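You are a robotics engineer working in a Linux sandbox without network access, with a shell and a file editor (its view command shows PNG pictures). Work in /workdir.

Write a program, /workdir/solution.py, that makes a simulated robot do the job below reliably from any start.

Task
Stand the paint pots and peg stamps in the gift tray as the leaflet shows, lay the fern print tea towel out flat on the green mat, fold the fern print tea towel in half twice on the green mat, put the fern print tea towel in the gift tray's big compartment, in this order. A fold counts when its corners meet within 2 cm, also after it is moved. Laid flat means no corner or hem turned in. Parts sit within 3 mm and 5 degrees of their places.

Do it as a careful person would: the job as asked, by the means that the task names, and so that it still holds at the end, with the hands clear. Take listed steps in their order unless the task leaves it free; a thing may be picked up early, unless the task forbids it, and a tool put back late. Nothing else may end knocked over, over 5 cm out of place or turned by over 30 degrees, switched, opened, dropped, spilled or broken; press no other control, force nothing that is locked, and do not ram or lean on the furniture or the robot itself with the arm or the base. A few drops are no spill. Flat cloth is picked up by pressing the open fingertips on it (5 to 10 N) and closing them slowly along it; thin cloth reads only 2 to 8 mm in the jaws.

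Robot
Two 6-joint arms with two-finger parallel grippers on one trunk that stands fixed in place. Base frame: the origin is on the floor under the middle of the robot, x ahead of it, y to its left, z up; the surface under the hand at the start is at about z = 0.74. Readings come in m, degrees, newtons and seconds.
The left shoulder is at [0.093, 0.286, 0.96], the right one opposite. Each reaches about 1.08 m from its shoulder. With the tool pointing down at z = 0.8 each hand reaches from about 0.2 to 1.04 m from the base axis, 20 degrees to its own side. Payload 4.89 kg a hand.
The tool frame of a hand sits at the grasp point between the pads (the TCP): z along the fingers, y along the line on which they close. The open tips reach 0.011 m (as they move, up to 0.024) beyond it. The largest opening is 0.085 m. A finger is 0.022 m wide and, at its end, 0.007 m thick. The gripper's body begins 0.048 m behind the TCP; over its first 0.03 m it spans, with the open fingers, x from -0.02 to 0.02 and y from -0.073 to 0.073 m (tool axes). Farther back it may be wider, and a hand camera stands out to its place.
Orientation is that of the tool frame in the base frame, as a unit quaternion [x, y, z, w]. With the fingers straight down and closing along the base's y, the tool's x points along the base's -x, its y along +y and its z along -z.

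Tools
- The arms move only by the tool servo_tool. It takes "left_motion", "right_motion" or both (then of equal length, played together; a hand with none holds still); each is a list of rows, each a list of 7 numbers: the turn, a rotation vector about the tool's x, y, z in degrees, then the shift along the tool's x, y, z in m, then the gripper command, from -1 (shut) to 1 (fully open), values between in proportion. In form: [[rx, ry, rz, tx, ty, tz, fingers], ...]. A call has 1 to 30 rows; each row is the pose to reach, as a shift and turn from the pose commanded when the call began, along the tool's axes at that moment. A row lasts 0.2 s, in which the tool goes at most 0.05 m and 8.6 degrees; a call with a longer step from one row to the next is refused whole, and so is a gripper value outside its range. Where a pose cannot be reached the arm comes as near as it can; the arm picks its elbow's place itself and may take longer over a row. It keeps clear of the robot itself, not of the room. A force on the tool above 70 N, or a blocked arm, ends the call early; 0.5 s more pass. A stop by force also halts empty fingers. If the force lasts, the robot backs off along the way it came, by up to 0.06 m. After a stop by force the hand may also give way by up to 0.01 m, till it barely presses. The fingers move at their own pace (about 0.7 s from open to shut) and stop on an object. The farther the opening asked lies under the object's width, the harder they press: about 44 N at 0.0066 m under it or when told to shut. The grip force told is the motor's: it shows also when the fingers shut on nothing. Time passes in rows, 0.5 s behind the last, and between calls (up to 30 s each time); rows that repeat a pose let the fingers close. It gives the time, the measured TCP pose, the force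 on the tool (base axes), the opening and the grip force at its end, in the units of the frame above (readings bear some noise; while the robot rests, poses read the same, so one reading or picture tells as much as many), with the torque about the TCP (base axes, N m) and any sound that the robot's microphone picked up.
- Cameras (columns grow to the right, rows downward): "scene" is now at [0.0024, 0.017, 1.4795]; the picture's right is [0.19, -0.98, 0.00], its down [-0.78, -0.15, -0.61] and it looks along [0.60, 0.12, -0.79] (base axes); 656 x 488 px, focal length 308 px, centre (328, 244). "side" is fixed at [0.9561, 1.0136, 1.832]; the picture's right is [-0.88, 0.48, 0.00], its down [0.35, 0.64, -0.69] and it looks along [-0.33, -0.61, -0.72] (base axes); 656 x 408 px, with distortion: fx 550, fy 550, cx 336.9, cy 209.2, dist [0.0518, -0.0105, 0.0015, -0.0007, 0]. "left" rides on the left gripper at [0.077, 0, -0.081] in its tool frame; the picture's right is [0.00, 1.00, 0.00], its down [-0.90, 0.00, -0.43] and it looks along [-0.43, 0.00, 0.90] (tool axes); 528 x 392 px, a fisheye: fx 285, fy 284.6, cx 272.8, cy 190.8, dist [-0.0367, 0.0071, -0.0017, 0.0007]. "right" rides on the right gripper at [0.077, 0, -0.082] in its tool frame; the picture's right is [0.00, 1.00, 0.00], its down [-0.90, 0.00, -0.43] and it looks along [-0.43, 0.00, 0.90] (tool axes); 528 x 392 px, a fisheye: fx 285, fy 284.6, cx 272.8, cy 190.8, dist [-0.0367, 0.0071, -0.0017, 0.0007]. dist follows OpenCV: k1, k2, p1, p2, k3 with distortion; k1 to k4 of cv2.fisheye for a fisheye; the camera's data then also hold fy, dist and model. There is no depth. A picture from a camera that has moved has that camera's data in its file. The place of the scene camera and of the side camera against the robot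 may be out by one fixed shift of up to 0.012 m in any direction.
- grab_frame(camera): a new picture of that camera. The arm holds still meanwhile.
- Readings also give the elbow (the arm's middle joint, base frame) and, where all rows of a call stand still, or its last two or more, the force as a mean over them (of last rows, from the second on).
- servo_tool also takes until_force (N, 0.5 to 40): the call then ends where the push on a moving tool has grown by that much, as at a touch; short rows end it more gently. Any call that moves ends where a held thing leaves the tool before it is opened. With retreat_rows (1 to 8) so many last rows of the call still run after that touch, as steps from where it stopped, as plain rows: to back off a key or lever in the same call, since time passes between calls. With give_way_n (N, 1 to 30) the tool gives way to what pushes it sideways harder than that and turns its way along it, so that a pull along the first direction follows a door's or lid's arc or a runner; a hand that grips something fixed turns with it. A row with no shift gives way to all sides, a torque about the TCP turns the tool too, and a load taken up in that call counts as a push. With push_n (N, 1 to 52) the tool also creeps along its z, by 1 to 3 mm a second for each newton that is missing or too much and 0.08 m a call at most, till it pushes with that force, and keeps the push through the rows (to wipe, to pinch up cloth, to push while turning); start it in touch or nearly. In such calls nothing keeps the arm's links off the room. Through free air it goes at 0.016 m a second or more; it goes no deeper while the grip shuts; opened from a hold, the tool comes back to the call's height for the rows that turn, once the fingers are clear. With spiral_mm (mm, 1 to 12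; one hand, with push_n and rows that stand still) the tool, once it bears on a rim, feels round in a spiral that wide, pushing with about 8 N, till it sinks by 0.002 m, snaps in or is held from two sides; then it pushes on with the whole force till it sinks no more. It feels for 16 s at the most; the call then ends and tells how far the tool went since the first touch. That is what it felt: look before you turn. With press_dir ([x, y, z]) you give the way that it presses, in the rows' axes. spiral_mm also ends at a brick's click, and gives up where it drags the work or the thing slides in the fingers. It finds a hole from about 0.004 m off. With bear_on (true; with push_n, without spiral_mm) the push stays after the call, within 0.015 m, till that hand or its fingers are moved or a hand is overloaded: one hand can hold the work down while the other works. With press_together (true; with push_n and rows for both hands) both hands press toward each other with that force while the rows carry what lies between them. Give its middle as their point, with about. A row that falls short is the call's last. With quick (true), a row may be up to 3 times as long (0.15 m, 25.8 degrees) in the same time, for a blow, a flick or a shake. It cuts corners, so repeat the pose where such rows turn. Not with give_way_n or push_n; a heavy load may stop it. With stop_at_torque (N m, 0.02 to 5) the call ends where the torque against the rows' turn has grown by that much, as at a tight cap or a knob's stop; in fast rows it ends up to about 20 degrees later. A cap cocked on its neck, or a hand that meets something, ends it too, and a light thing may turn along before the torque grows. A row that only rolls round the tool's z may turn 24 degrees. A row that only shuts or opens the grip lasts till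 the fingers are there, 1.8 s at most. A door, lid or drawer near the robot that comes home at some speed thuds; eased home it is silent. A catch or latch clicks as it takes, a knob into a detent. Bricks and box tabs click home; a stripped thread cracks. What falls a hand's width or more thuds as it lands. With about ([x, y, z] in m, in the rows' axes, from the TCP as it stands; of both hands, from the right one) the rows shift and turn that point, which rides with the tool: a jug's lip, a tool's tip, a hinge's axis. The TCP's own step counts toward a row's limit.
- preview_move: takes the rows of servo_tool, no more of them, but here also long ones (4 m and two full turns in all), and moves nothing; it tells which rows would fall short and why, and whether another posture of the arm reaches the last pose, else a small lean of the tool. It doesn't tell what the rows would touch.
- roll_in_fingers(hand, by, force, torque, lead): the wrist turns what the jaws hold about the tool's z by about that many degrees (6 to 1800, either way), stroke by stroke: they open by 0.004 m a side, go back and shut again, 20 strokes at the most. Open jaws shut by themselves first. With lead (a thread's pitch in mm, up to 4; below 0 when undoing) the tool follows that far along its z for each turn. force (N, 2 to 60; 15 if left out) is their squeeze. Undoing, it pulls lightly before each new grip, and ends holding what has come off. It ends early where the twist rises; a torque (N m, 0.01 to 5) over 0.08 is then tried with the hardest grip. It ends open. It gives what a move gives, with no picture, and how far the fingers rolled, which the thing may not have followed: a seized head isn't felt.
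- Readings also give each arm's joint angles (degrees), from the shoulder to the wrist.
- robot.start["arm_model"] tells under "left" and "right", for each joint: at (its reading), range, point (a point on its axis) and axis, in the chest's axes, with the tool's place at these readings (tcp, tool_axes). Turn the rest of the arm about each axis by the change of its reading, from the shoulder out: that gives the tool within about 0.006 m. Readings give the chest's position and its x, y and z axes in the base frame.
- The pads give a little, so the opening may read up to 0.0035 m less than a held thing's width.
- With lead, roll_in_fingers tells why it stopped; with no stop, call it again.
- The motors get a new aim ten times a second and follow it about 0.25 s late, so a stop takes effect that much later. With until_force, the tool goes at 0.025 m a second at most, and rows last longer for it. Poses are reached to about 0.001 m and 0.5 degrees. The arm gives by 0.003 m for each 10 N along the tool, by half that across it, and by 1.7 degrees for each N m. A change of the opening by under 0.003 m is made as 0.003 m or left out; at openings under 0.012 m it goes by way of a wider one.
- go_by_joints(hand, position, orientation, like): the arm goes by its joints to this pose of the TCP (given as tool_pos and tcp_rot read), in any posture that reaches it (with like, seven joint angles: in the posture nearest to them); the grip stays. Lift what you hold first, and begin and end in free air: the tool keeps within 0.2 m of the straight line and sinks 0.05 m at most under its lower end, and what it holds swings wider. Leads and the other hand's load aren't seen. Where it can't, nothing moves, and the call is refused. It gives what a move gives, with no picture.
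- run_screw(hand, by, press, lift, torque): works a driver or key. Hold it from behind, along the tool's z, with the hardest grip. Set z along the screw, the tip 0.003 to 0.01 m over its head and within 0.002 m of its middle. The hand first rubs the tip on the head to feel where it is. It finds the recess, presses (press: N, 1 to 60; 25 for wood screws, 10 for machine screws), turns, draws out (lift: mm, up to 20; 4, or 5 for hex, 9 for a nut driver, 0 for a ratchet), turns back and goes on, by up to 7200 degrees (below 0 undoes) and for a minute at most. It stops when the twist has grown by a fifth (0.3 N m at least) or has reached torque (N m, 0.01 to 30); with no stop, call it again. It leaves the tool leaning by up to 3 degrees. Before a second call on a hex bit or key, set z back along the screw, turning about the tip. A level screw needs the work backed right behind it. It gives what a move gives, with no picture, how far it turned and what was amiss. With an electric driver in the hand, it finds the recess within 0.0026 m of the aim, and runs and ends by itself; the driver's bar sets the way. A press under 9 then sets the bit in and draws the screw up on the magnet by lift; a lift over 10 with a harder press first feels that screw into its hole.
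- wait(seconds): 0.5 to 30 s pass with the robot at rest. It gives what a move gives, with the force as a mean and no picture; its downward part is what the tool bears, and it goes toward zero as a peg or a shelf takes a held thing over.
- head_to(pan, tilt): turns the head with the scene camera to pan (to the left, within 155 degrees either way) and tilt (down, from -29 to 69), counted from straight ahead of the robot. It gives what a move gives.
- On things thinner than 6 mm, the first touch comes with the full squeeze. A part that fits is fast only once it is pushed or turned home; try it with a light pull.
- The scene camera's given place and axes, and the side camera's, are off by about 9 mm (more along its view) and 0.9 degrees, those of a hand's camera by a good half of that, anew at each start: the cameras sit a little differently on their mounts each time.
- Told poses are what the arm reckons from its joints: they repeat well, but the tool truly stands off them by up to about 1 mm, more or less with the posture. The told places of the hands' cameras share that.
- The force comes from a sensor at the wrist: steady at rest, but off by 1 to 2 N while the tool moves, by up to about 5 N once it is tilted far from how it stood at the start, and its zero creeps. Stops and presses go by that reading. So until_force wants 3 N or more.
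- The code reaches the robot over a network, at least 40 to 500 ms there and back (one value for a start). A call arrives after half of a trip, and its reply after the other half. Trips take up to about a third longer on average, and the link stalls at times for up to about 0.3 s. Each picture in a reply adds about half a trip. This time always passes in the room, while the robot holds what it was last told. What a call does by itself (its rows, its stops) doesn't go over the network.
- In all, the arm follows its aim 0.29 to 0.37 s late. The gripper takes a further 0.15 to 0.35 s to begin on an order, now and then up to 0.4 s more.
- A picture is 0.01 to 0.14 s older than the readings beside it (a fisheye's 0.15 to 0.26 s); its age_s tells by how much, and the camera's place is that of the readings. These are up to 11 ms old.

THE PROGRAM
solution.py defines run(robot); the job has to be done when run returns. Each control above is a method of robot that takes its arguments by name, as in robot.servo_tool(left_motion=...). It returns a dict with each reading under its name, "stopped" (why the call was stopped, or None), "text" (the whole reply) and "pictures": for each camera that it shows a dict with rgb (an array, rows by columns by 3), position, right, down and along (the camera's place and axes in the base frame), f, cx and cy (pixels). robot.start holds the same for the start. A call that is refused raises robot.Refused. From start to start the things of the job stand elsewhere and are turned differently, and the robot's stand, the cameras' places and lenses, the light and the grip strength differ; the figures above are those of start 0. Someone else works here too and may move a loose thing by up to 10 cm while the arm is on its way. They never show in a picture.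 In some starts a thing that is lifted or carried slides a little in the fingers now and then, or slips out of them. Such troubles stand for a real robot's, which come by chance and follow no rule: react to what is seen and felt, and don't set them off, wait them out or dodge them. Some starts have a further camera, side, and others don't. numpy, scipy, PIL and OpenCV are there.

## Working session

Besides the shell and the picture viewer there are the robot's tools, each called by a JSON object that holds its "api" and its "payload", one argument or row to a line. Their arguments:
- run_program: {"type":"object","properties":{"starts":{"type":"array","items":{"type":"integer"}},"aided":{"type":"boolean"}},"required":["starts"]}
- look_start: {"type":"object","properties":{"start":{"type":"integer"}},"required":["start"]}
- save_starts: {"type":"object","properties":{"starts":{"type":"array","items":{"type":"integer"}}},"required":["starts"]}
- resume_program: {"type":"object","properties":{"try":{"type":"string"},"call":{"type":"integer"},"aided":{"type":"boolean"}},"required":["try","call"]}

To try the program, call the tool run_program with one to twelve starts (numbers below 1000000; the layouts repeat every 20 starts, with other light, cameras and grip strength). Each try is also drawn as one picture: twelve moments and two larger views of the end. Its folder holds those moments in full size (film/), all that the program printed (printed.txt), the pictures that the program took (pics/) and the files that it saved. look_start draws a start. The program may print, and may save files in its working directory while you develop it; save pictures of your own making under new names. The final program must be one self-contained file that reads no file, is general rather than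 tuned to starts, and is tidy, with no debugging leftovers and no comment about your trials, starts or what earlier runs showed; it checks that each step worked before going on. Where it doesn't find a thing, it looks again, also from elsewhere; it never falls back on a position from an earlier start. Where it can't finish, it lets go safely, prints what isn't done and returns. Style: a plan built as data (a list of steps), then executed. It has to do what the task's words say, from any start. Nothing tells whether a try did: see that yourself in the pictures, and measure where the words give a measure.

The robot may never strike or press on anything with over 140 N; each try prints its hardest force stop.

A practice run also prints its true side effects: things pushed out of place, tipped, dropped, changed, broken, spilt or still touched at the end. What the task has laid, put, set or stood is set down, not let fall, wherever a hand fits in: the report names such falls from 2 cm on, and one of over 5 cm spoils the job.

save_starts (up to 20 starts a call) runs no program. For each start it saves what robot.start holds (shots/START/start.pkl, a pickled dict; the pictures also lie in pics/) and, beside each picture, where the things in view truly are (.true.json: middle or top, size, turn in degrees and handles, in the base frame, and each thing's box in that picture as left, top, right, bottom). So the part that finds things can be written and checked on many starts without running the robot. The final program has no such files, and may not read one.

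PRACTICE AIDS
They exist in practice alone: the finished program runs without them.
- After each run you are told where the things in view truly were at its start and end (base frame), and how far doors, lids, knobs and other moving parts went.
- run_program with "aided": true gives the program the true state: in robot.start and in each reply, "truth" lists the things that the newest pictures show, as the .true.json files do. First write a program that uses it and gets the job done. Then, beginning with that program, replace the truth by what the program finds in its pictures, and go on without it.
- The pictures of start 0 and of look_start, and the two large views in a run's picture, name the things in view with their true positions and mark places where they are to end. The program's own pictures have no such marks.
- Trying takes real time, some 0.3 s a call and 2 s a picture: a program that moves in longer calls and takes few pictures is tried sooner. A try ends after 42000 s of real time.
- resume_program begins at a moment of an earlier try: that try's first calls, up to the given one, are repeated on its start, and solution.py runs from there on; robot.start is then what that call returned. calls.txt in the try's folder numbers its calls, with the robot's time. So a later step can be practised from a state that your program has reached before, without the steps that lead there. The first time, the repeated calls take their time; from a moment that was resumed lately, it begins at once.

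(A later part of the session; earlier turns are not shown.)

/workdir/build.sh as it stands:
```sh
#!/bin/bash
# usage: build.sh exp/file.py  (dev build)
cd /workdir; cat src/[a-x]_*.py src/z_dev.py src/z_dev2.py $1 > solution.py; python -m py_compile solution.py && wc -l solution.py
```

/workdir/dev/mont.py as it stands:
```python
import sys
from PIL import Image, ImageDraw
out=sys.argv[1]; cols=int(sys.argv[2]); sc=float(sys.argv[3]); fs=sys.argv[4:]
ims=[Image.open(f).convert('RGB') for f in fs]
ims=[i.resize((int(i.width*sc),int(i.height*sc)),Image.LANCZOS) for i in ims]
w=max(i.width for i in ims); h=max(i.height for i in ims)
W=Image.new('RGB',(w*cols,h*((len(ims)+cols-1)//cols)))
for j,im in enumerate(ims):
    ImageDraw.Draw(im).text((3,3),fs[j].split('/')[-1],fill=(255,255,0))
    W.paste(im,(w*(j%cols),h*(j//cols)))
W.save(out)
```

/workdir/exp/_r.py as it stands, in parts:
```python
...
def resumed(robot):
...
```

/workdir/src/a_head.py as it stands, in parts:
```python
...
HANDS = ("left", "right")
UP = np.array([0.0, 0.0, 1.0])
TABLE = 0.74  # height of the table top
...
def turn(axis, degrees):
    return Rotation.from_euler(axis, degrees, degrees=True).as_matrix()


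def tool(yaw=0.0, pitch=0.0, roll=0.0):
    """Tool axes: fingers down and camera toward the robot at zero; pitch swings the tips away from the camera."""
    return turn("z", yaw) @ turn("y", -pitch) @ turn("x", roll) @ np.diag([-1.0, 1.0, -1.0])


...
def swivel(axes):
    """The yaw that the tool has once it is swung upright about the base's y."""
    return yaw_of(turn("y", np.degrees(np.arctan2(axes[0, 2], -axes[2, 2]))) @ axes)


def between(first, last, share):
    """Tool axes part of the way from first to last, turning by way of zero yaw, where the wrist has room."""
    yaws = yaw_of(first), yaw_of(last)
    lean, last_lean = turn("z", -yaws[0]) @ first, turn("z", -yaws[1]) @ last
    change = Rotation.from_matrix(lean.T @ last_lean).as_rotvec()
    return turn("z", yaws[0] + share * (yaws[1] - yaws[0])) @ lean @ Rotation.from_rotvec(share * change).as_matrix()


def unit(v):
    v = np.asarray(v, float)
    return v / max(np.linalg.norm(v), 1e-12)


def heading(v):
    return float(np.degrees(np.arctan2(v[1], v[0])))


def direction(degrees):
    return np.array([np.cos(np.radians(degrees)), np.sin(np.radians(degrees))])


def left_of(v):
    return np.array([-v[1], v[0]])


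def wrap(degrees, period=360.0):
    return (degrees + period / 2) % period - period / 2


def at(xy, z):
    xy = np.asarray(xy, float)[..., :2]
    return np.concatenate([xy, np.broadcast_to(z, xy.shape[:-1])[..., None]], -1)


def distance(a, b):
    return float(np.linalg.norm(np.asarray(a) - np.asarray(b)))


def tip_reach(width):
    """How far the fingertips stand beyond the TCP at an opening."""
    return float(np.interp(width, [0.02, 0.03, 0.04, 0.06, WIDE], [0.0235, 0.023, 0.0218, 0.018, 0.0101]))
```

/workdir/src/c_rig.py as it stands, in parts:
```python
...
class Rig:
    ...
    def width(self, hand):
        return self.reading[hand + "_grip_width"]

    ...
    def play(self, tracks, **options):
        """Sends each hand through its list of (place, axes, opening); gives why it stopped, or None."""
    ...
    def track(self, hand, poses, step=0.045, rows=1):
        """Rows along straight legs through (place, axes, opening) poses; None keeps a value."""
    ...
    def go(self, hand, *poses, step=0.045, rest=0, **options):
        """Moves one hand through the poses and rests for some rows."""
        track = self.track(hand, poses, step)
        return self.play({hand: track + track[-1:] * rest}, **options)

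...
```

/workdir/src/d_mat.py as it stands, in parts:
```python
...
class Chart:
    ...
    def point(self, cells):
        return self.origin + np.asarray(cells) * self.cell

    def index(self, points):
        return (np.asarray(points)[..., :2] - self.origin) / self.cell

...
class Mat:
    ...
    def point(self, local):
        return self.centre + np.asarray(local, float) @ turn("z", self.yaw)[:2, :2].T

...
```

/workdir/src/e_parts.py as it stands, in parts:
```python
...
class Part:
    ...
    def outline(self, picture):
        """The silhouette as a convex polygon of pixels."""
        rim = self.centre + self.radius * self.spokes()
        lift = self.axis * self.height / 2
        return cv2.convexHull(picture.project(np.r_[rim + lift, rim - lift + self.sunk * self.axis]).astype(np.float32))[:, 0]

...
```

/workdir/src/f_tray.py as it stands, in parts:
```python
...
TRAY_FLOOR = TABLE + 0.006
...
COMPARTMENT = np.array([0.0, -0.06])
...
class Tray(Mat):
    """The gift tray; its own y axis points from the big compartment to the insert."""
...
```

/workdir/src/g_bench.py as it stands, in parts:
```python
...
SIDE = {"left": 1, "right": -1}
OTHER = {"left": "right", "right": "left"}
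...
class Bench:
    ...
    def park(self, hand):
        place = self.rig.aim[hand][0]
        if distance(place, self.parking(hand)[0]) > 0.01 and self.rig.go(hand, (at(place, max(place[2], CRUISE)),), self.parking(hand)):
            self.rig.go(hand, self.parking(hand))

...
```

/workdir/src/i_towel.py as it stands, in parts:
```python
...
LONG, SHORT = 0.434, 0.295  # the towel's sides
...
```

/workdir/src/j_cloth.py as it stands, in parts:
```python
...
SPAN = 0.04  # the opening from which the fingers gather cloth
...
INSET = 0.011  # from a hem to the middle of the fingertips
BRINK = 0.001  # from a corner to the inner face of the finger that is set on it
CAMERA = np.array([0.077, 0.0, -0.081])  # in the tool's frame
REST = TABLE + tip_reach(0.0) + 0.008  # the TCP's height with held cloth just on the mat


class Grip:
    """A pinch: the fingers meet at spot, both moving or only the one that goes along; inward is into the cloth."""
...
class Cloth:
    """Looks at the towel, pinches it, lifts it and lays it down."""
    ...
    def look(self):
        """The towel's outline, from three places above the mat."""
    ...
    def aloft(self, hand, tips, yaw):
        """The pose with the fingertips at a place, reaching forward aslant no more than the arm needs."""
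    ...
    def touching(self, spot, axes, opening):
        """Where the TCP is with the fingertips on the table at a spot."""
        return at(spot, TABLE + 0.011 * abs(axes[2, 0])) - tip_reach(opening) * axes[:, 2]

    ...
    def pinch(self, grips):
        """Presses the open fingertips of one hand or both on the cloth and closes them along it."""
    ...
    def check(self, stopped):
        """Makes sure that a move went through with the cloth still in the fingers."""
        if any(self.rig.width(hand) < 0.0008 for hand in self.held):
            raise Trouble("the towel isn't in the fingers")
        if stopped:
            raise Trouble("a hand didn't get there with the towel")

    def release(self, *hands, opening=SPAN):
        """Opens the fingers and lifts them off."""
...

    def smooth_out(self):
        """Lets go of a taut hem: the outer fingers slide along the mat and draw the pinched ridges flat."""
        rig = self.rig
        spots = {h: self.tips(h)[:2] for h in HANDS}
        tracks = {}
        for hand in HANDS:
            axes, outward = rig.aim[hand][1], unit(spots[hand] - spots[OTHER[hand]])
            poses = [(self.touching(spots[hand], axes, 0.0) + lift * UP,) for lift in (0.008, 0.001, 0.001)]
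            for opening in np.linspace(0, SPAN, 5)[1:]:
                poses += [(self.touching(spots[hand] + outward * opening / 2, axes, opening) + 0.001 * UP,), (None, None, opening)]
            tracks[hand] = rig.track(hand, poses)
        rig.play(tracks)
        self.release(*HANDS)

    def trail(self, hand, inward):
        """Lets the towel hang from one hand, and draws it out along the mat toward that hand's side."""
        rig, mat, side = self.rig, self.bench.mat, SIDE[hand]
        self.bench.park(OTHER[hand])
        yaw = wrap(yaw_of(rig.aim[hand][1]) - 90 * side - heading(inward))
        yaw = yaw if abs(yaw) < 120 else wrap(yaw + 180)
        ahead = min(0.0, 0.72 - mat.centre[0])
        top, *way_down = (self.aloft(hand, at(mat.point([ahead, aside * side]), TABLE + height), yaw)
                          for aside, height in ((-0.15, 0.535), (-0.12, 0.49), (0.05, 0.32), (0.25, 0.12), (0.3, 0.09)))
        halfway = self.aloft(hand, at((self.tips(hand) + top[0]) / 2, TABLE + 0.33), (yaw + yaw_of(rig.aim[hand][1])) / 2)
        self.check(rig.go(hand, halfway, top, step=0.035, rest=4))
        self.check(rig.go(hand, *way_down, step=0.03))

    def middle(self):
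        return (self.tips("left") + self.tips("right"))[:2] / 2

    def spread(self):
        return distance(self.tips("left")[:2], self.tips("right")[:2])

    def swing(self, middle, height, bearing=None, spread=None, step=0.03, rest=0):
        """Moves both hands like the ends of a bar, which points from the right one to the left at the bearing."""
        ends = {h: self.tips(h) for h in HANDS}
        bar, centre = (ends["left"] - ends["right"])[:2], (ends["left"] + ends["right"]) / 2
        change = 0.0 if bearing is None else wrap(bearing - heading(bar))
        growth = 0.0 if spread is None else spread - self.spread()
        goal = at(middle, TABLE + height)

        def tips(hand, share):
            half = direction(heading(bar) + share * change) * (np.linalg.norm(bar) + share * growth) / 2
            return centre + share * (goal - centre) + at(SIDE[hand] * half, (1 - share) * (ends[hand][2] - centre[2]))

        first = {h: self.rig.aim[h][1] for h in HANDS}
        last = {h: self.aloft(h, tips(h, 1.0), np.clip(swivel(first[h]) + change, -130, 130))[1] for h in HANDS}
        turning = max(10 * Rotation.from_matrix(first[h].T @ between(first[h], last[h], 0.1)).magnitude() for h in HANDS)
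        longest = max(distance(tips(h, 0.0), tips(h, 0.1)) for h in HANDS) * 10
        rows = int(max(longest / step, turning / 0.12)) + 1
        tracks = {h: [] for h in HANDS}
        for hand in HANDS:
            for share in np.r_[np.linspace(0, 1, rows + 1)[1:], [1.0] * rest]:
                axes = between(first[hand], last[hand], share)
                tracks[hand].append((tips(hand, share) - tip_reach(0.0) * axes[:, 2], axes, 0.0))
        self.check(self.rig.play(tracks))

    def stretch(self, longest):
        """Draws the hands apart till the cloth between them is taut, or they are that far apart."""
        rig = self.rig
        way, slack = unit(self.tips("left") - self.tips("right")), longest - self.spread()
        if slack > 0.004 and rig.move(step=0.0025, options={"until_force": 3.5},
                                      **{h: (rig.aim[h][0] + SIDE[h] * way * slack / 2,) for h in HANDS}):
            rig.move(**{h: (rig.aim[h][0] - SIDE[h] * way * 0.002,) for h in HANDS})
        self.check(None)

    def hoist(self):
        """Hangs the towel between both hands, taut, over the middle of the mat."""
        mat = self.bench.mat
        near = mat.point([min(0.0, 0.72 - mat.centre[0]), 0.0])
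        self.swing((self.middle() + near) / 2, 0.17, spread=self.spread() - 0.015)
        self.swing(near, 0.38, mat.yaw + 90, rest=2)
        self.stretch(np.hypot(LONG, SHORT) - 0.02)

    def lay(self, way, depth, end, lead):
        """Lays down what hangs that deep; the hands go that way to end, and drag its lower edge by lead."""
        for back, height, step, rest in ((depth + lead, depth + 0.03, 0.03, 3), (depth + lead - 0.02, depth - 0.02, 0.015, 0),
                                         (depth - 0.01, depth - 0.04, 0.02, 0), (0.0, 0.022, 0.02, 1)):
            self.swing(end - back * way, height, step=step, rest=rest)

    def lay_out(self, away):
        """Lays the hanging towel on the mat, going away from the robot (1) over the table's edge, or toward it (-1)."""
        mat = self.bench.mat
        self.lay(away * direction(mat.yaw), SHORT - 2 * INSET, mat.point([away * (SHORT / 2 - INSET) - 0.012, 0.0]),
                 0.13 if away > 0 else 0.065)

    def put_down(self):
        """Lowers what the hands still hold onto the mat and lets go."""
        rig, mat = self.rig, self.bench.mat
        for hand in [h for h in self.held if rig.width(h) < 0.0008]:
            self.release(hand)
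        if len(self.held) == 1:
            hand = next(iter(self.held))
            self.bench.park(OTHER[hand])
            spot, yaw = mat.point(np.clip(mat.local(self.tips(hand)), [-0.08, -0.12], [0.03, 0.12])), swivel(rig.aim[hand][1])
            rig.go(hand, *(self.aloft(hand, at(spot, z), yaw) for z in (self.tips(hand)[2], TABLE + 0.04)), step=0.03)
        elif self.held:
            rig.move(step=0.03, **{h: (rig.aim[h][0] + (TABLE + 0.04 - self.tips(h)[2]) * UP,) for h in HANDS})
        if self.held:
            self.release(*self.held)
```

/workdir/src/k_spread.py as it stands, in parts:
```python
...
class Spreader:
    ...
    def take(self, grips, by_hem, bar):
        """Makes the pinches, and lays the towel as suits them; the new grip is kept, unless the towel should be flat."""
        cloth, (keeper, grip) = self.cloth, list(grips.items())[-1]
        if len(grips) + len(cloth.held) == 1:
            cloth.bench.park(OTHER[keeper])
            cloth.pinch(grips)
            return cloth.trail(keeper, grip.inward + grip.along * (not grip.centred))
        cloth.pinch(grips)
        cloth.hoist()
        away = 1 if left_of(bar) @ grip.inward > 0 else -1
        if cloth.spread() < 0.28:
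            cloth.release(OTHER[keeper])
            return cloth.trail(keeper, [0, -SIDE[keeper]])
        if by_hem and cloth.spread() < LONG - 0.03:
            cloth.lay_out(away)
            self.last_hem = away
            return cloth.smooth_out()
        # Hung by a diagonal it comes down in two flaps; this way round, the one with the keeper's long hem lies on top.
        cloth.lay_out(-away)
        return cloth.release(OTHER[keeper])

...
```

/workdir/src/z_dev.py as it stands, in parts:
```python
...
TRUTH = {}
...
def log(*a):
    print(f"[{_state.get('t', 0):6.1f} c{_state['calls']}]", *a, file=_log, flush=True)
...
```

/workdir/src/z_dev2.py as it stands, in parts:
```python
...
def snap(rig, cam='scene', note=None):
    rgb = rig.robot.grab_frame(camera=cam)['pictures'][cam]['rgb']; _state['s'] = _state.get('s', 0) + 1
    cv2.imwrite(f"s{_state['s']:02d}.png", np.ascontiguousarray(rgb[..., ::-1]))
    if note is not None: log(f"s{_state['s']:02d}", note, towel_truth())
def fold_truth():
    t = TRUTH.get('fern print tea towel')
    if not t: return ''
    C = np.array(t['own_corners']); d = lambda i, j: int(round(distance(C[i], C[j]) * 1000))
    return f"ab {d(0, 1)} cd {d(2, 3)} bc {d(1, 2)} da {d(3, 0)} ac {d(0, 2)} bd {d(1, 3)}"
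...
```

View /workdir/dev/m.png

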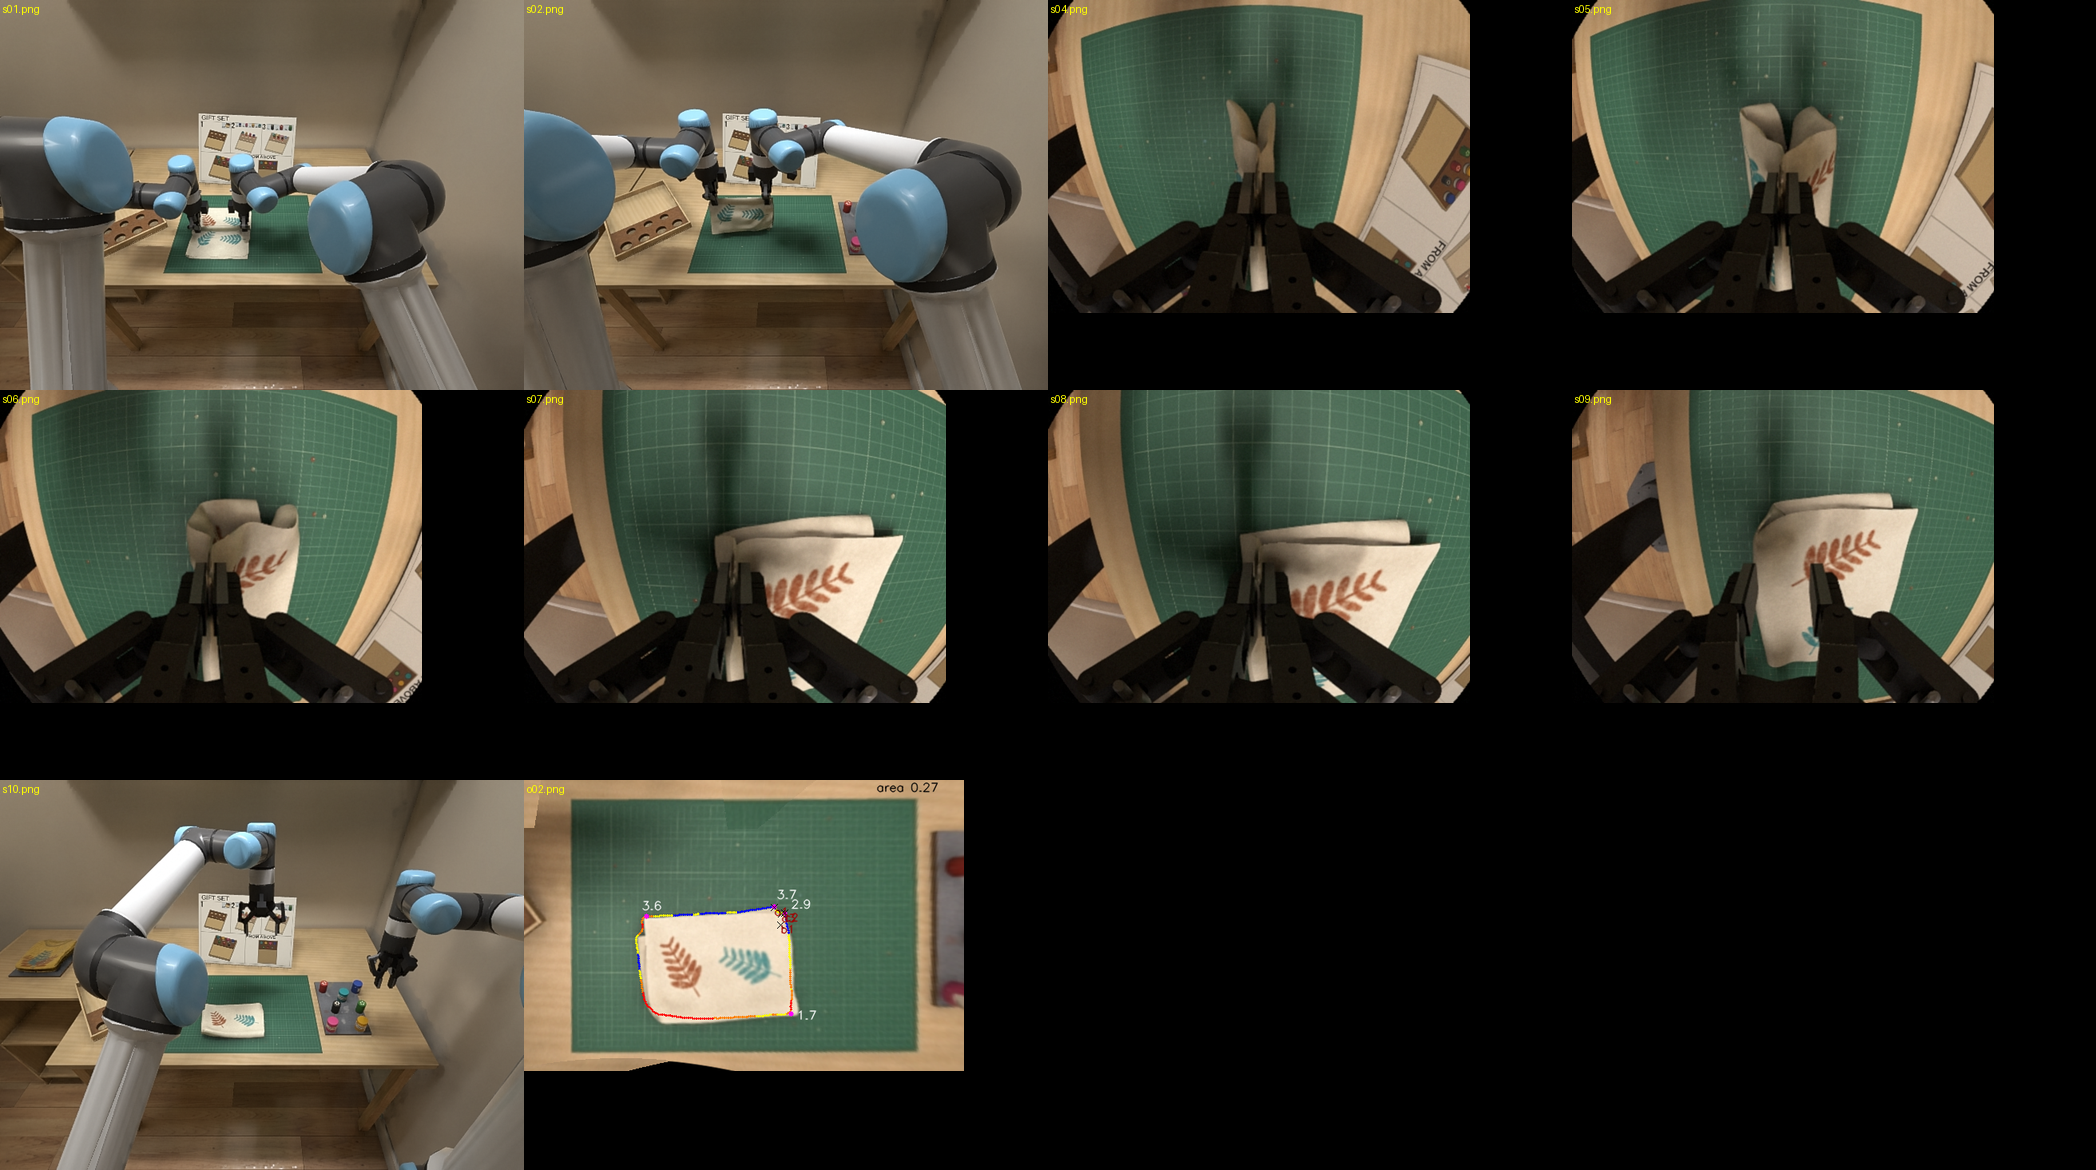

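```bash
cd /workdir && cp -r src /tmp/src_028 && python - <<'EOF'
p='src/j_cloth.py'; s=open(p).read()
a=s.index('    def smooth_out(self):'); b=s.index('    def trail(self')
s=s[:a]+'''    def smooth_out(self, outward, span, level=TABLE):
        """Lets go by undoing the pinch: the loose end is swept under the outer finger, which draws the ridge flat."""
        rig, tracks = self.rig, {}
        for hand, way in outward.items():
            axes, spot = rig.aim[hand][1], self.tips(hand)[:2]

            def pose(out, lift, opening=0.0):
                return (self.touching(spot + out * way, axes, opening) + (level - TABLE + lift) * UP,)

            poses = [pose(0, 0.02), pose(-0.006, 0.011), pose(-0.012, 0.005), pose(-0.014, 0.001), pose(-0.014, 0.001), pose(0, 0.001)]
            for opening in np.linspace(0, span, 5)[1:]:
                poses += [pose(opening / 2, 0.001, opening), (None, None, opening)]
            tracks[hand] = rig.track(hand, poses)
        rig.play(tracks)
        self.release(*outward, opening=span)

'''+s[b:]
a=s.index('    def middle(self):'); b=s.index('    def stretch(self')
s=s[:a]+'''    def middle(self):
        return np.mean([self.tips(h) for h in self.held], axis=0)

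    def bar(self):
        """From the right hand's fingertips to the left one's."""
        return (self.tips("left") - self.tips("right"))[:2]

    def spread(self):
        return float(np.linalg.norm(self.bar()))

    def swing(self, middle, height, angle=0.0, scale=1.0, step=0.03, rest=0):
        """Moves the hands that hold the cloth like the ends of a bar, which turns by an angle and grows by a scale."""
        hands, centre, goal = sorted(self.held), self.middle(), at(middle, TABLE + height)

        def tips(hand, share):
            arm = (self.tips(hand) - centre) * [1 + share * (scale - 1), 1 + share * (scale - 1), 1 - share]
            return centre + share * (goal - centre) + turn("z", share * angle) @ arm

        first = {h: self.rig.aim[h][1] for h in hands}
        last = {h: self.aloft(h, tips(h, 1.0), np.clip(swivel(first[h]) + angle, -135, 135))[1] for h in hands}
        turning = max(10 * Rotation.from_matrix(first[h].T @ between(first[h], last[h], 0.1)).magnitude() for h in hands)
        longest = max(distance(tips(h, 0.0), tips(h, 0.1)) for h in hands) * 10
        rows = int(max(longest / step, turning / 0.12)) + 1
        tracks = {h: [] for h in hands}
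        for hand in hands:
            for share in np.r_[np.linspace(0, 1, rows + 1)[1:], [1.0] * rest]:
                axes = between(first[hand], last[hand], share)
                tracks[hand].append((tips(hand, share) - tip_reach(0.0) * axes[:, 2], axes, 0.0))
        self.check(self.rig.play(tracks))

'''+s[b:]
a=s.index('    def hoist(self):'); b=s.index('    def put_down(self')
s=s[:a]+'''    def hoist(self):
        """Hangs the towel between both hands, taut, over the middle of the mat."""
        mat = self.bench.mat
        near = mat.point([min(0.0, 0.72 - mat.centre[0]), 0.0])
        self.swing((self.middle()[:2] + near) / 2, 0.17, scale=0.96)
        self.swing(near, 0.38, wrap(mat.yaw + 90 - heading(self.bar())), rest=2)
        self.stretch(np.hypot(LONG, SHORT) - 0.02)

    def lay(self, way, depth, end, course, floor=0.0):
        """Lays down what hangs that deep, going that way to end by a course of (drag to come, length laid)."""
        for k, (drag, laid) in enumerate(course):
            self.swing(end - (depth - laid + drag) * way, floor + depth - laid, step=0.02 if k else 0.03, rest=0 if k else 3)
        self.swing(end, floor + 0.022, step=0.02, rest=1)

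    def lay_out(self, away):
        """Lays the hanging towel on the mat, going away from the robot (1) over the table's edge, or toward it (-1)."""
        mat = self.bench.mat
        self.lay(away * direction(mat.yaw), SHORT - 2 * INSET, mat.point([away * (SHORT / 2 - INSET) - 0.012, 0.0]),
                 OVER_EDGE if away > 0 else SHORT_RUN)

'''+s[b:]
s=s.replace('''REST = TABLE + tip_reach(0.0) + 0.008  # the TCP's height with held cloth just on the mat
''','''
# ways to bring hanging cloth down so that its lower edge trails
OVER_EDGE = ((0.1, -0.03), (0.13, 0.02), (0.03, 0.04))
OVER_RIM = ((0.015, -0.03), (0.03, 0.0), (0.01, 0.03))
SHORT_RUN = ((0.04, -0.025), (0.03, 0.015), (0.015, 0.06))
LONG_RUN = ((0.09, -0.03), (0.05, 0.015), (0.015, 0.06))
''')
s=s.replace("BRINK = 0.001","BRINK = 0.006")
open(p,'w').write(s)

p='src/k_spread.py'; s=open(p).read()
s=s.replace("return cloth.smooth_out()","return cloth.smooth_out({h: SIDE[h] * unit(cloth.bar()) for h in HANDS}, SPAN)")
open(p,'w').write(s)

open('src/l_fold.py','w').write('''# ---------------------------------------------------------------- folding the towel and putting it in the tray

class Folder:
    """Folds by pinching up both ends of the middle line, lifting, and laying the hanging halves down together."""

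    def __init__(self, cloth):
        self.cloth, self.rig, self.bench, self.mat = cloth, cloth.rig, cloth.bench, cloth.bench.mat
        self.to_crease = None

    def middle_line(self, way):
        """The ends of the middle line that lies most nearly along a way, first the one behind; and the length across."""
        frame = self.cloth.outline.frame()
        middles = (frame + np.roll(frame, -1, 0)) / 2
        k = max(range(4), key=lambda n: unit(middles[n - 2] - middles[n]) @ way)
        return middles[k], middles[k - 2], distance(middles[k - 1], middles[k - 3])

    def halve(self, grips, across, way, end):
        cloth, span = self.cloth, grips["left"].span
        cloth.pinch(grips)
        depth, spread = (across - span) / 2, cloth.spread()
        cloth.swing(cloth.middle(), depth + 0.03)
        cloth.stretch(spread + 0.015)
        cloth.lay(way, depth, end, LONG_RUN)
        cloth.swing(end + 0.004 * way, 0.008, step=0.01)
        cloth.release(*HANDS, opening=0.026)

    def first(self):
        """Brings the short hems together."""
        mat = self.mat
        near, far, across = self.middle_line(direction(mat.yaw))
        along = unit(far - near)
        ends = [Grip(end + way * (INSET + 0.003) * along, left_of(along), way * along, centred=True) for way, end in ((1, near), (-1, far))]
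        hand = max(HANDS, key=lambda h: -distance(far, self.rig.arms[h].points[0][:2]))
        way = self.to_crease = SIDE[hand] * left_of(along)
        self.halve({hand: ends[1], OTHER[hand]: ends[0]}, across, way, mat.point([-0.012, 0.0]) + 0.15 * way)

    def second(self):
        """Brings the long hems together."""
        mat = self.mat
        right, left, across = self.middle_line(direction(mat.yaw + 90))
        along = unit(left - right)
        grips = {hand: Grip(end - SIDE[hand] * 0.022 * along, left_of(along), -SIDE[hand] * along, True, -90.0 * SIDE[hand], 0.07)
                 for hand, end in (("left", left), ("right", right))}
        self.halve(grips, across, left_of(along), mat.point([-0.09, 0.06]))

    def stow(self):
        """Takes the folded towel by its first crease, and lays it along the big compartment."""
        cloth, tray, span, margin = self.cloth, self.bench.tray, 0.06, 0.04
        hems, crease, _ = self.middle_line(self.to_crease)
        outward, length = unit(crease - hems), distance(crease, hems)
        self.bench.park("right")
        cloth.pinch({"left": Grip(crease - margin * outward, outward, -outward, True, span=span)})
        depth, yaw = length - margin - span / 2, swivel(self.rig.aim["left"][1])
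        angle = min((wrap(tray.yaw + k - heading(outward)) for k in (0, 180)), key=lambda a: abs(yaw + a))
        way = direction(heading(outward) + angle)
        end = tray.point(COMPARTMENT) + (depth - length / 2) * way
        cloth.swing(cloth.middle()[:2] - 0.5 * depth * outward, 0.6 * depth, step=0.02)
        cloth.swing(cloth.middle()[:2] - 0.3 * depth * outward, depth + 0.1, step=0.02)
        cloth.swing(end - (depth + 0.045) * way, depth + 0.1, angle)
        cloth.lay(way, depth, end, OVER_RIM, TRAY_FLOOR - TABLE + 0.006)
        cloth.smooth_out({"left": way}, span, TRAY_FLOOR + 0.005)
''')
EOF
cat > exp/r6.py <<'EOF'
_swing = Cloth.swing
def _spy_swing(self, *a, **k):
    _swing(self, *a, **k); snap(self.rig, 'left', 'w %s %s' % ([self.rig.width(h) for h in sorted(self.held)], fold_truth()))
    if len(self.held) == 1: snap(self.rig, 'scene')
Cloth.swing = _spy_swing
@guarded
def run(robot):
    name, bench, rig, cloth = resumed(robot); mat = bench.mat
    cloth.look(); f = Folder(cloth); f.to_crease = np.array([0, 1.0]); bench.tray = Tray([0.734, 0.566], 127 + 0)
    if distance(bench.tray.point(COMPARTMENT), [0.782, 0.601]) > 0.02: bench.tray = Tray([0.734, 0.566], 127 + 180)
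    f.second(); cloth.look(); log('FOLD2', fold_truth(), cloth.outline.frame() * 1000)
    f.stow(); snap(rig, 'left', 'released')
    bench.look('left', bench.tray.point(COMPARTMENT)); snap(rig, 'left', 'end ' + fold_truth())
EOF
cat exp/res.py exp/r6.py > exp/_r.py; ./build.sh exp/_r.py
```

```text
1891 solution.py
```

{"api": "resume_program", "payload": {
  "try": "026_start7",
  "call": 253,
  "aided": true
}}

```text
start 7: the program ran to its end; ended at 597 s after 75 calls; force stops 0; side effects: none; picture: runs/029_start7/film.png
truly, at the start (base frame, m): gift tray middle [0.734, 0.566, 0.754], turned 127.0 degrees; teal fabric paint pot middle [0.715, -0.302, 0.771], turned -99.0 degrees; yellow fabric paint pot middle [0.58, -0.334, 0.771], turned -135.0 degrees; pink fabric paint pot middle [0.577, -0.232, 0.771], turned -84.0 degrees; blue fabric paint pot middle [0.761, -0.367, 0.771], turned 17.0 degrees; green peg stamp middle [0.657, -0.354, 0.771], turned -16.0 degrees; red peg stamp middle [0.761, -0.235, 0.771], turned -138.0 degrees; black peg stamp middle [0.656, -0.263, 0.771], turned 1.0 degrees; fern print tea towel middle [0.668, 0.006, 0.758], its own corners [[0.771, 0.07, 0.753], [0.707, -0.028, 0.741], [0.635, -0.099, 0.741], [0.66, 0.118, 0.765]], 26% lying open; green mat top [0.675, 0.07, 0.74], turned -90.0 degrees; gift tray's big compartment top [0.782, 0.601, 0.745], turned 127.0 degrees; small parts board middle [0.685, -0.29, 0.744], turned -90.0 degrees
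truly, at the end (base frame, m): gift tray middle [0.734, 0.566, 0.754], turned 127.0 degrees; teal fabric paint pot middle [0.715, -0.302, 0.771], turned -99.0 degrees; yellow fabric paint pot middle [0.58, -0.334, 0.771], turned -135.0 degrees; pink fabric paint pot middle [0.577, -0.232, 0.771], turned -84.0 degrees; blue fabric paint pot middle [0.761, -0.367, 0.771], turned 17.0 degrees; green peg stamp middle [0.657, -0.354, 0.771], turned -16.0 degrees; red peg stamp middle [0.761, -0.235, 0.771], turned -138.0 degrees; black peg stamp middle [0.656, -0.263, 0.771], turned 1.0 degrees; fern print tea towel middle [0.814, 0.53, 0.762], its own corners [[0.888, 0.399, 0.741], [0.836, 0.409, 0.763], [0.896, 0.55, 0.755], [0.915, 0.499, 0.742]], 29% lying open; green mat top [0.675, 0.07, 0.74], turned -90.0 degrees; gift tray's big compartment top [0.782, 0.601, 0.745], turned 127.0 degrees; small parts board middle [0.685, -0.29, 0.744], turned -90.0 degrees
t 596.5 real 416
```

```bash
cd /workdir; grep -v 'pic\|shift' runs/029_start7/log.txt | sed 's/ open.*top/ top/; s/sides.*//' | cut -c1-210; cd runs/029_start7; ls s*.png | tr '\n' ' '
```

```text
[ 493.3 c0] resumed 026_start7:253 493.3 set()
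[ 500.8 c6] o01 area 0.52 [1.0, 1.4, 1.7, 1.7] [305. 222.] T [[514, 57, 741], [526, 53, 750], [811, 56, 744], [810, 59, 743]] top 0.754 
[ 517.7 c15] pinch left [659.4 247.1] yaw -89 tilt 0 w 0.0077 took 17 b [-192, -106, -8]
[ 517.7 c15] pinch right [664.6  71.2] yaw 91 tilt 0 w 0.004 took 17 b [17, 107, -7]
[ 520.0 c17] s01 w [0.004, 0.004] ab 26 cd 18 bc 32 da 20 ac 34 bd 17 T [[657, 68, 747], [650, 58, 771], [666, 58, 765], [661, 61, 763]] top 0.91 
[ 521.6 c18]    stop: stopped in row 3 (right hand): touch  ([0.6599, 0.2478, 0.9065], [-0.3, -2.0, 0.4], 0.004) ([0.6658, 0.0704, 0.9049], [0.0, 2.0, -0.7], 0.004)
[ 522.6 c20] stretch 0.176 -> 0.174 of 0.190 [0.004, 0.004] ['b [-188, -14, 112]', 'b [13, 16, 110]']
[ 525.7 c22] s03 w [0.004, 0.004] ab 28 cd 11 bc 21 da 19 ac 27 bd 14 T [[814, 43, 751], [809, 32, 776], [828, 32, 771], [820, 36, 768]] top 0.913 
[ 527.9 c24] s04 w [0.004, 0.004] ab 39 cd 7 bc 38 da 7 ac 12 bd 35 T [[795, 42, 741], [757, 33, 741], [795, 30, 741], [792, 36, 741]] top 0.868 
[ 530.2 c26] s05 w [0.004, 0.004] ab 33 cd 4 bc 26 da 8 ac 11 bd 26 T [[761, 39, 741], [730, 29, 741], [756, 28, 741], [756, 33, 742]] top 0.823 
[ 532.4 c28] s06 w [0.004, 0.004] ab 29 cd 3 bc 23 da 7 ac 9 bd 23 T [[707, 37, 741], [679, 28, 741], [702, 29, 742], [702, 32, 743]] top 0.789 
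[ 534.0 c30] s07 w [0.0043, 0.004] ab 28 cd 3 bc 21 da 7 ac 9 bd 21 T [[701, 34, 741], [675, 25, 741], [696, 26, 742], [696, 29, 743]] top 0.778 
[ 552.2 c40] o02 area 0.27 [0.5, 1.1, 2.8, 4.7] [160. 222.] T [[701, 33, 741], [675, 25, 741], [696, 25, 742], [697, 29, 743]] top 0.769 
[ 552.2 c40] FOLD2 ab 27 cd 4 bc 21 da 6 ac 9 bd 22 [[542.2  19.2]
 [702.5  21.1]
 [699.2 242.5]
 [546.6 236.8]]
[ 564.2 c47] pinch left [624.4 198.5] yaw -0 tilt 0 w 0.0109 took 12 b [-53, -161, 3]
[ 566.6 c49] s08 w [0.0105] ab 28 cd 5 bc 26 da 7 ac 5 bd 23 T [[706, 42, 741], [680, 32, 741], [704, 41, 746], [702, 37, 744]] top 0.846 
[ 570.0 c52] s10 w [0.0105] ab 92 cd 83 bc 112 da 16 ac 89 bd 93 T [[679, 80, 742], [598, 36, 747], [671, 72, 830], [675, 99, 751]] top 1.006 
[ 574.9 c55] s12 w [0.0109] ab 65 cd 82 bc 150 da 103 ac 119 bd 150 T [[912, 419, 741], [862, 380, 757], [914, 479, 829], [913, 513, 751]] top 1.006 
[ 577.5 c58] s14 w [0.0109] ab 74 cd 40 bc 139 da 99 ac 83 bd 157 T [[912, 418, 741], [855, 371, 749], [916, 495, 773], [912, 517, 741]] top 0.948 
[ 579.5 c61] s16 w [0.0109] ab 75 cd 31 bc 122 da 88 ac 71 bd 148 T [[912, 418, 741], [854, 371, 749], [894, 486, 751], [915, 506, 741]] top 0.918 
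[ 581.7 c64] s18 w [0.0109] ab 76 cd 27 bc 126 da 87 ac 73 bd 148 T [[912, 419, 741], [854, 371, 749], [896, 490, 751], [915, 506, 741]] top 0.888 
[ 585.3 c67] s20 w [0.0109] ab 56 cd 56 bc 154 da 90 ac 140 bd 119 T [[897, 409, 741], [845, 404, 762], [900, 548, 758], [916, 497, 741]] top 0.797 
[ 585.3 c68] smooth_out ({'left': array([-0.6,  0.8])}, 0.06, 0.751)
[ 593.4 c72] s22 released T [[888, 399, 741], [836, 409, 763], [896, 550, 755], [915, 499, 742]] top 0.795 
[ 596.5 c75] s23 end ab 57 cd 56 bc 153 da 104 ac 152 bd 122 T [[888, 399, 741], [836, 409, 763], [896, 550, 755], [915, 499, 742]] top 0.795 
s01.png s02.png s03.png s04.png s05.png s06.png s07.png s08.png s09.png s10.png s11.png s12.png s13.png s14.png s15.png s16.png s17.png s18.png s19.png s20.png s21.png s22.png s23.png 
```

```bash
cd /workdir/runs/029_start7; python ../../dev/mont.py ../../dev/m.png 4 0.8 s04.png s05.png o02.png s08.png s09.png s10.png s11.png s12.png s13.png s16.png s20.png s23.png
```

```text
(no output)
```

View /workdir/dev/m.png

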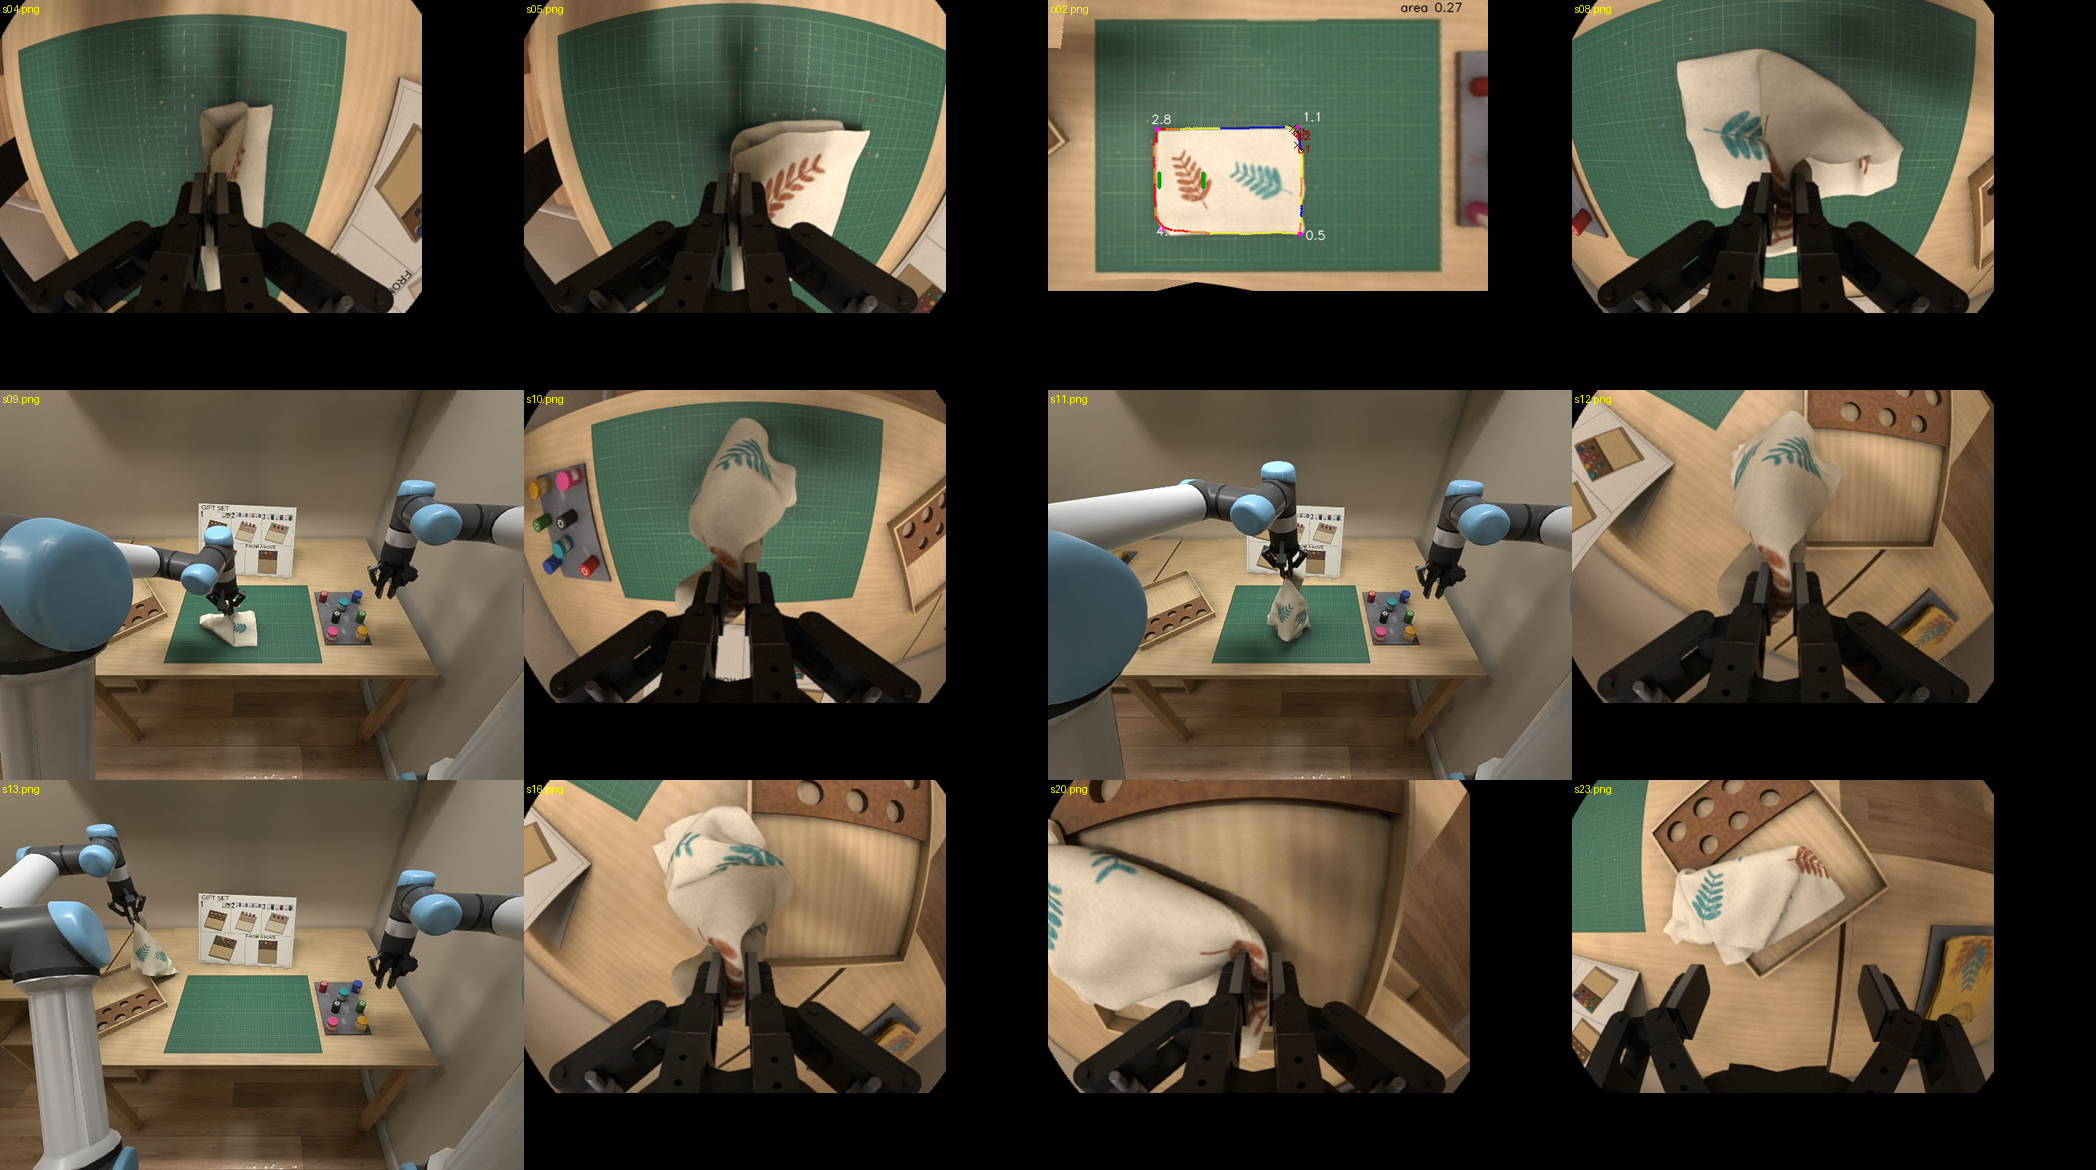

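```bash
cd /workdir && sed -n '1,2p;290,298p' runs/029_start7/calls.txt | cut -c1-100; wc -l runs/029_start7/calls.txt; python dev/mkres.py 029_start7:293 | tail -1 | cut -c1-400
cat > exp/r7.py <<'EOF'

def corners():
    return np.array(TRUTH['fern print tea towel']['own_corners'])
def edge_pinch(cloth, hand, edge, inward, span, force, drop, gap=0.004, share_outer=1.0):
    rig = cloth.rig; inward = unit(inward)
    axes = tool(wrap(heading(inward) + 90, 180))
    axes = Rotation.from_rotvec(at(left_of(inward), 0) * -np.arctan2(drop, span + 0.007)).as_matrix() @ axes
    start = edge + (span / 2 - gap) * inward
    place = cloth.touching(start, axes, span)
    rig.go(hand, (place + 0.07 * UP, axes, span), (place + 0.03 * UP,), rest=1)
    rig.go(hand, (place,), step=0.005, until_force=5)
    rig.go(hand, (None,), rest=1, push_n=force); z0 = rig.pose(hand)[0][2] - place[2]
    snap(rig, hand, 'pressed z %.1f' % (z0 * 1000))
    for half in ((0.25, 0.5), (0.75, 1.0)):
        poses = []; p0 = rig.aim[hand][0]
        for k, share in enumerate(half):
            poses += [(None, None, span * (1 - share)), (p0 + at((k + 1) * 0.25 * span / 2 * inward * share_outer, 0.0),)]
        rig.go(hand, *poses, push_n=force)
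        snap(rig, hand, 'closing w %.4f' % rig.width(hand))
    cloth.held.add(hand)

@guarded
def run(robot):
    name, bench, rig, cloth = resumed(robot)
    cloth.look(); f = Folder(cloth)
    hems, crease, _ = f.middle_line(np.array([0, 1.0])); outward = unit(crease - hems)
    edge_pinch(cloth, 'left', crease, -outward, 0.065, 9, 0.004)
    depth = 0.16
    def sw(*a, **k):
        cloth.swing(*a, **k); snap(rig, 'left', 'w %s %s' % (rig.width('left'), fold_truth())); snap(rig, 'scene')
    sw(cloth.middle()[:2] - 0.3 * depth * outward, 0.6 * depth, step=0.02)
    sw(cloth.middle()[:2] - 0.3 * depth * outward, depth + 0.06, step=0.02, rest=3)
    end = bench.mat.point([-0.03, 0.1])
    for drag, laid in ((0.05, -0.03), (0.035, 0.005), (0.01, 0.05)): sw(end - (depth - laid + drag) * outward, depth - laid, step=0.02)
    sw(end, 0.028, step=0.02, rest=1)
    cloth.smooth_out({'left': outward}, 0.06, TABLE + 0.005)
    cloth.look(); log(fold_truth())
EOF
cat exp/res.py exp/r7.py > exp/_r.py; ./build.sh exp/_r.py
```

```text
1 2.2 s servo_tool
2 2.5 s grab_frame
290 549.7 s servo_tool
291 549.9 s grab_frame
292 552.2 s servo_tool
293 552.4 s grab_frame
294 555.5 s servo_tool
295 555.7 s grab_frame
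296 557.2 s servo_tool
297 558.8 s servo_tool
298 560.1 s servo_tool
328 runs/029_start7/calls.txt
{'114.4': '021_start7:56', '243.6': '021_start8:111', '139.2': '021_start4:75', '188.9': '021_start17:93', '166.3': '021_start0:73', '493.3': '026_start7:253', '443.4': '026_start7:225', '552.4': '029_start7:293'}
1915 solution.py
```

{"api": "resume_program", "payload": {
  "try": "029_start7",
  "call": 293,
  "aided": true
}}

```text
start 7: the program ran to its end; ended at 609 s after 42 calls; force stops 0; side effects: none; picture: runs/030_start7/film.png
truly, at the start (base frame, m): gift tray middle [0.734, 0.566, 0.754], turned 127.0 degrees; teal fabric paint pot middle [0.715, -0.302, 0.771], turned -99.0 degrees; yellow fabric paint pot middle [0.58, -0.334, 0.771], turned -135.0 degrees; pink fabric paint pot middle [0.577, -0.232, 0.771], turned -84.0 degrees; blue fabric paint pot middle [0.761, -0.367, 0.771], turned 17.0 degrees; green peg stamp middle [0.657, -0.354, 0.771], turned -16.0 degrees; red peg stamp middle [0.761, -0.235, 0.771], turned -138.0 degrees; black peg stamp middle [0.656, -0.263, 0.771], turned 1.0 degrees; fern print tea towel middle [0.668, 0.006, 0.758], its own corners [[0.771, 0.07, 0.753], [0.707, -0.028, 0.741], [0.635, -0.099, 0.741], [0.66, 0.118, 0.765]], 26% lying open; green mat top [0.675, 0.07, 0.74], turned -90.0 degrees; gift tray's big compartment top [0.782, 0.601, 0.745], turned 127.0 degrees; small parts board middle [0.685, -0.29, 0.744], turned -90.0 degrees
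truly, at the end (base frame, m): gift tray middle [0.734, 0.566, 0.754], turned 127.0 degrees; teal fabric paint pot middle [0.715, -0.302, 0.771], turned -99.0 degrees; yellow fabric paint pot middle [0.58, -0.334, 0.771], turned -135.0 degrees; pink fabric paint pot middle [0.577, -0.232, 0.771], turned -84.0 degrees; blue fabric paint pot middle [0.761, -0.367, 0.771], turned 17.0 degrees; green peg stamp middle [0.657, -0.354, 0.771], turned -16.0 degrees; red peg stamp middle [0.761, -0.235, 0.771], turned -138.0 degrees; black peg stamp middle [0.656, -0.263, 0.771], turned 1.0 degrees; fern print tea towel middle [0.647, 0.129, 0.746], its own corners [[0.728, 0.037, 0.741], [0.696, 0.026, 0.741], [0.721, 0.029, 0.744], [0.724, 0.031, 0.744]], 25% lying open; green mat top [0.675, 0.07, 0.74], turned -90.0 degrees; gift tray's big compartment top [0.782, 0.601, 0.745], turned 127.0 degrees; small parts board middle [0.685, -0.29, 0.744], turned -90.0 degrees; gift set leaflet middle [1.024, 0.077, 0.873], turned -95.0 degrees
t 608.9 real 446
```

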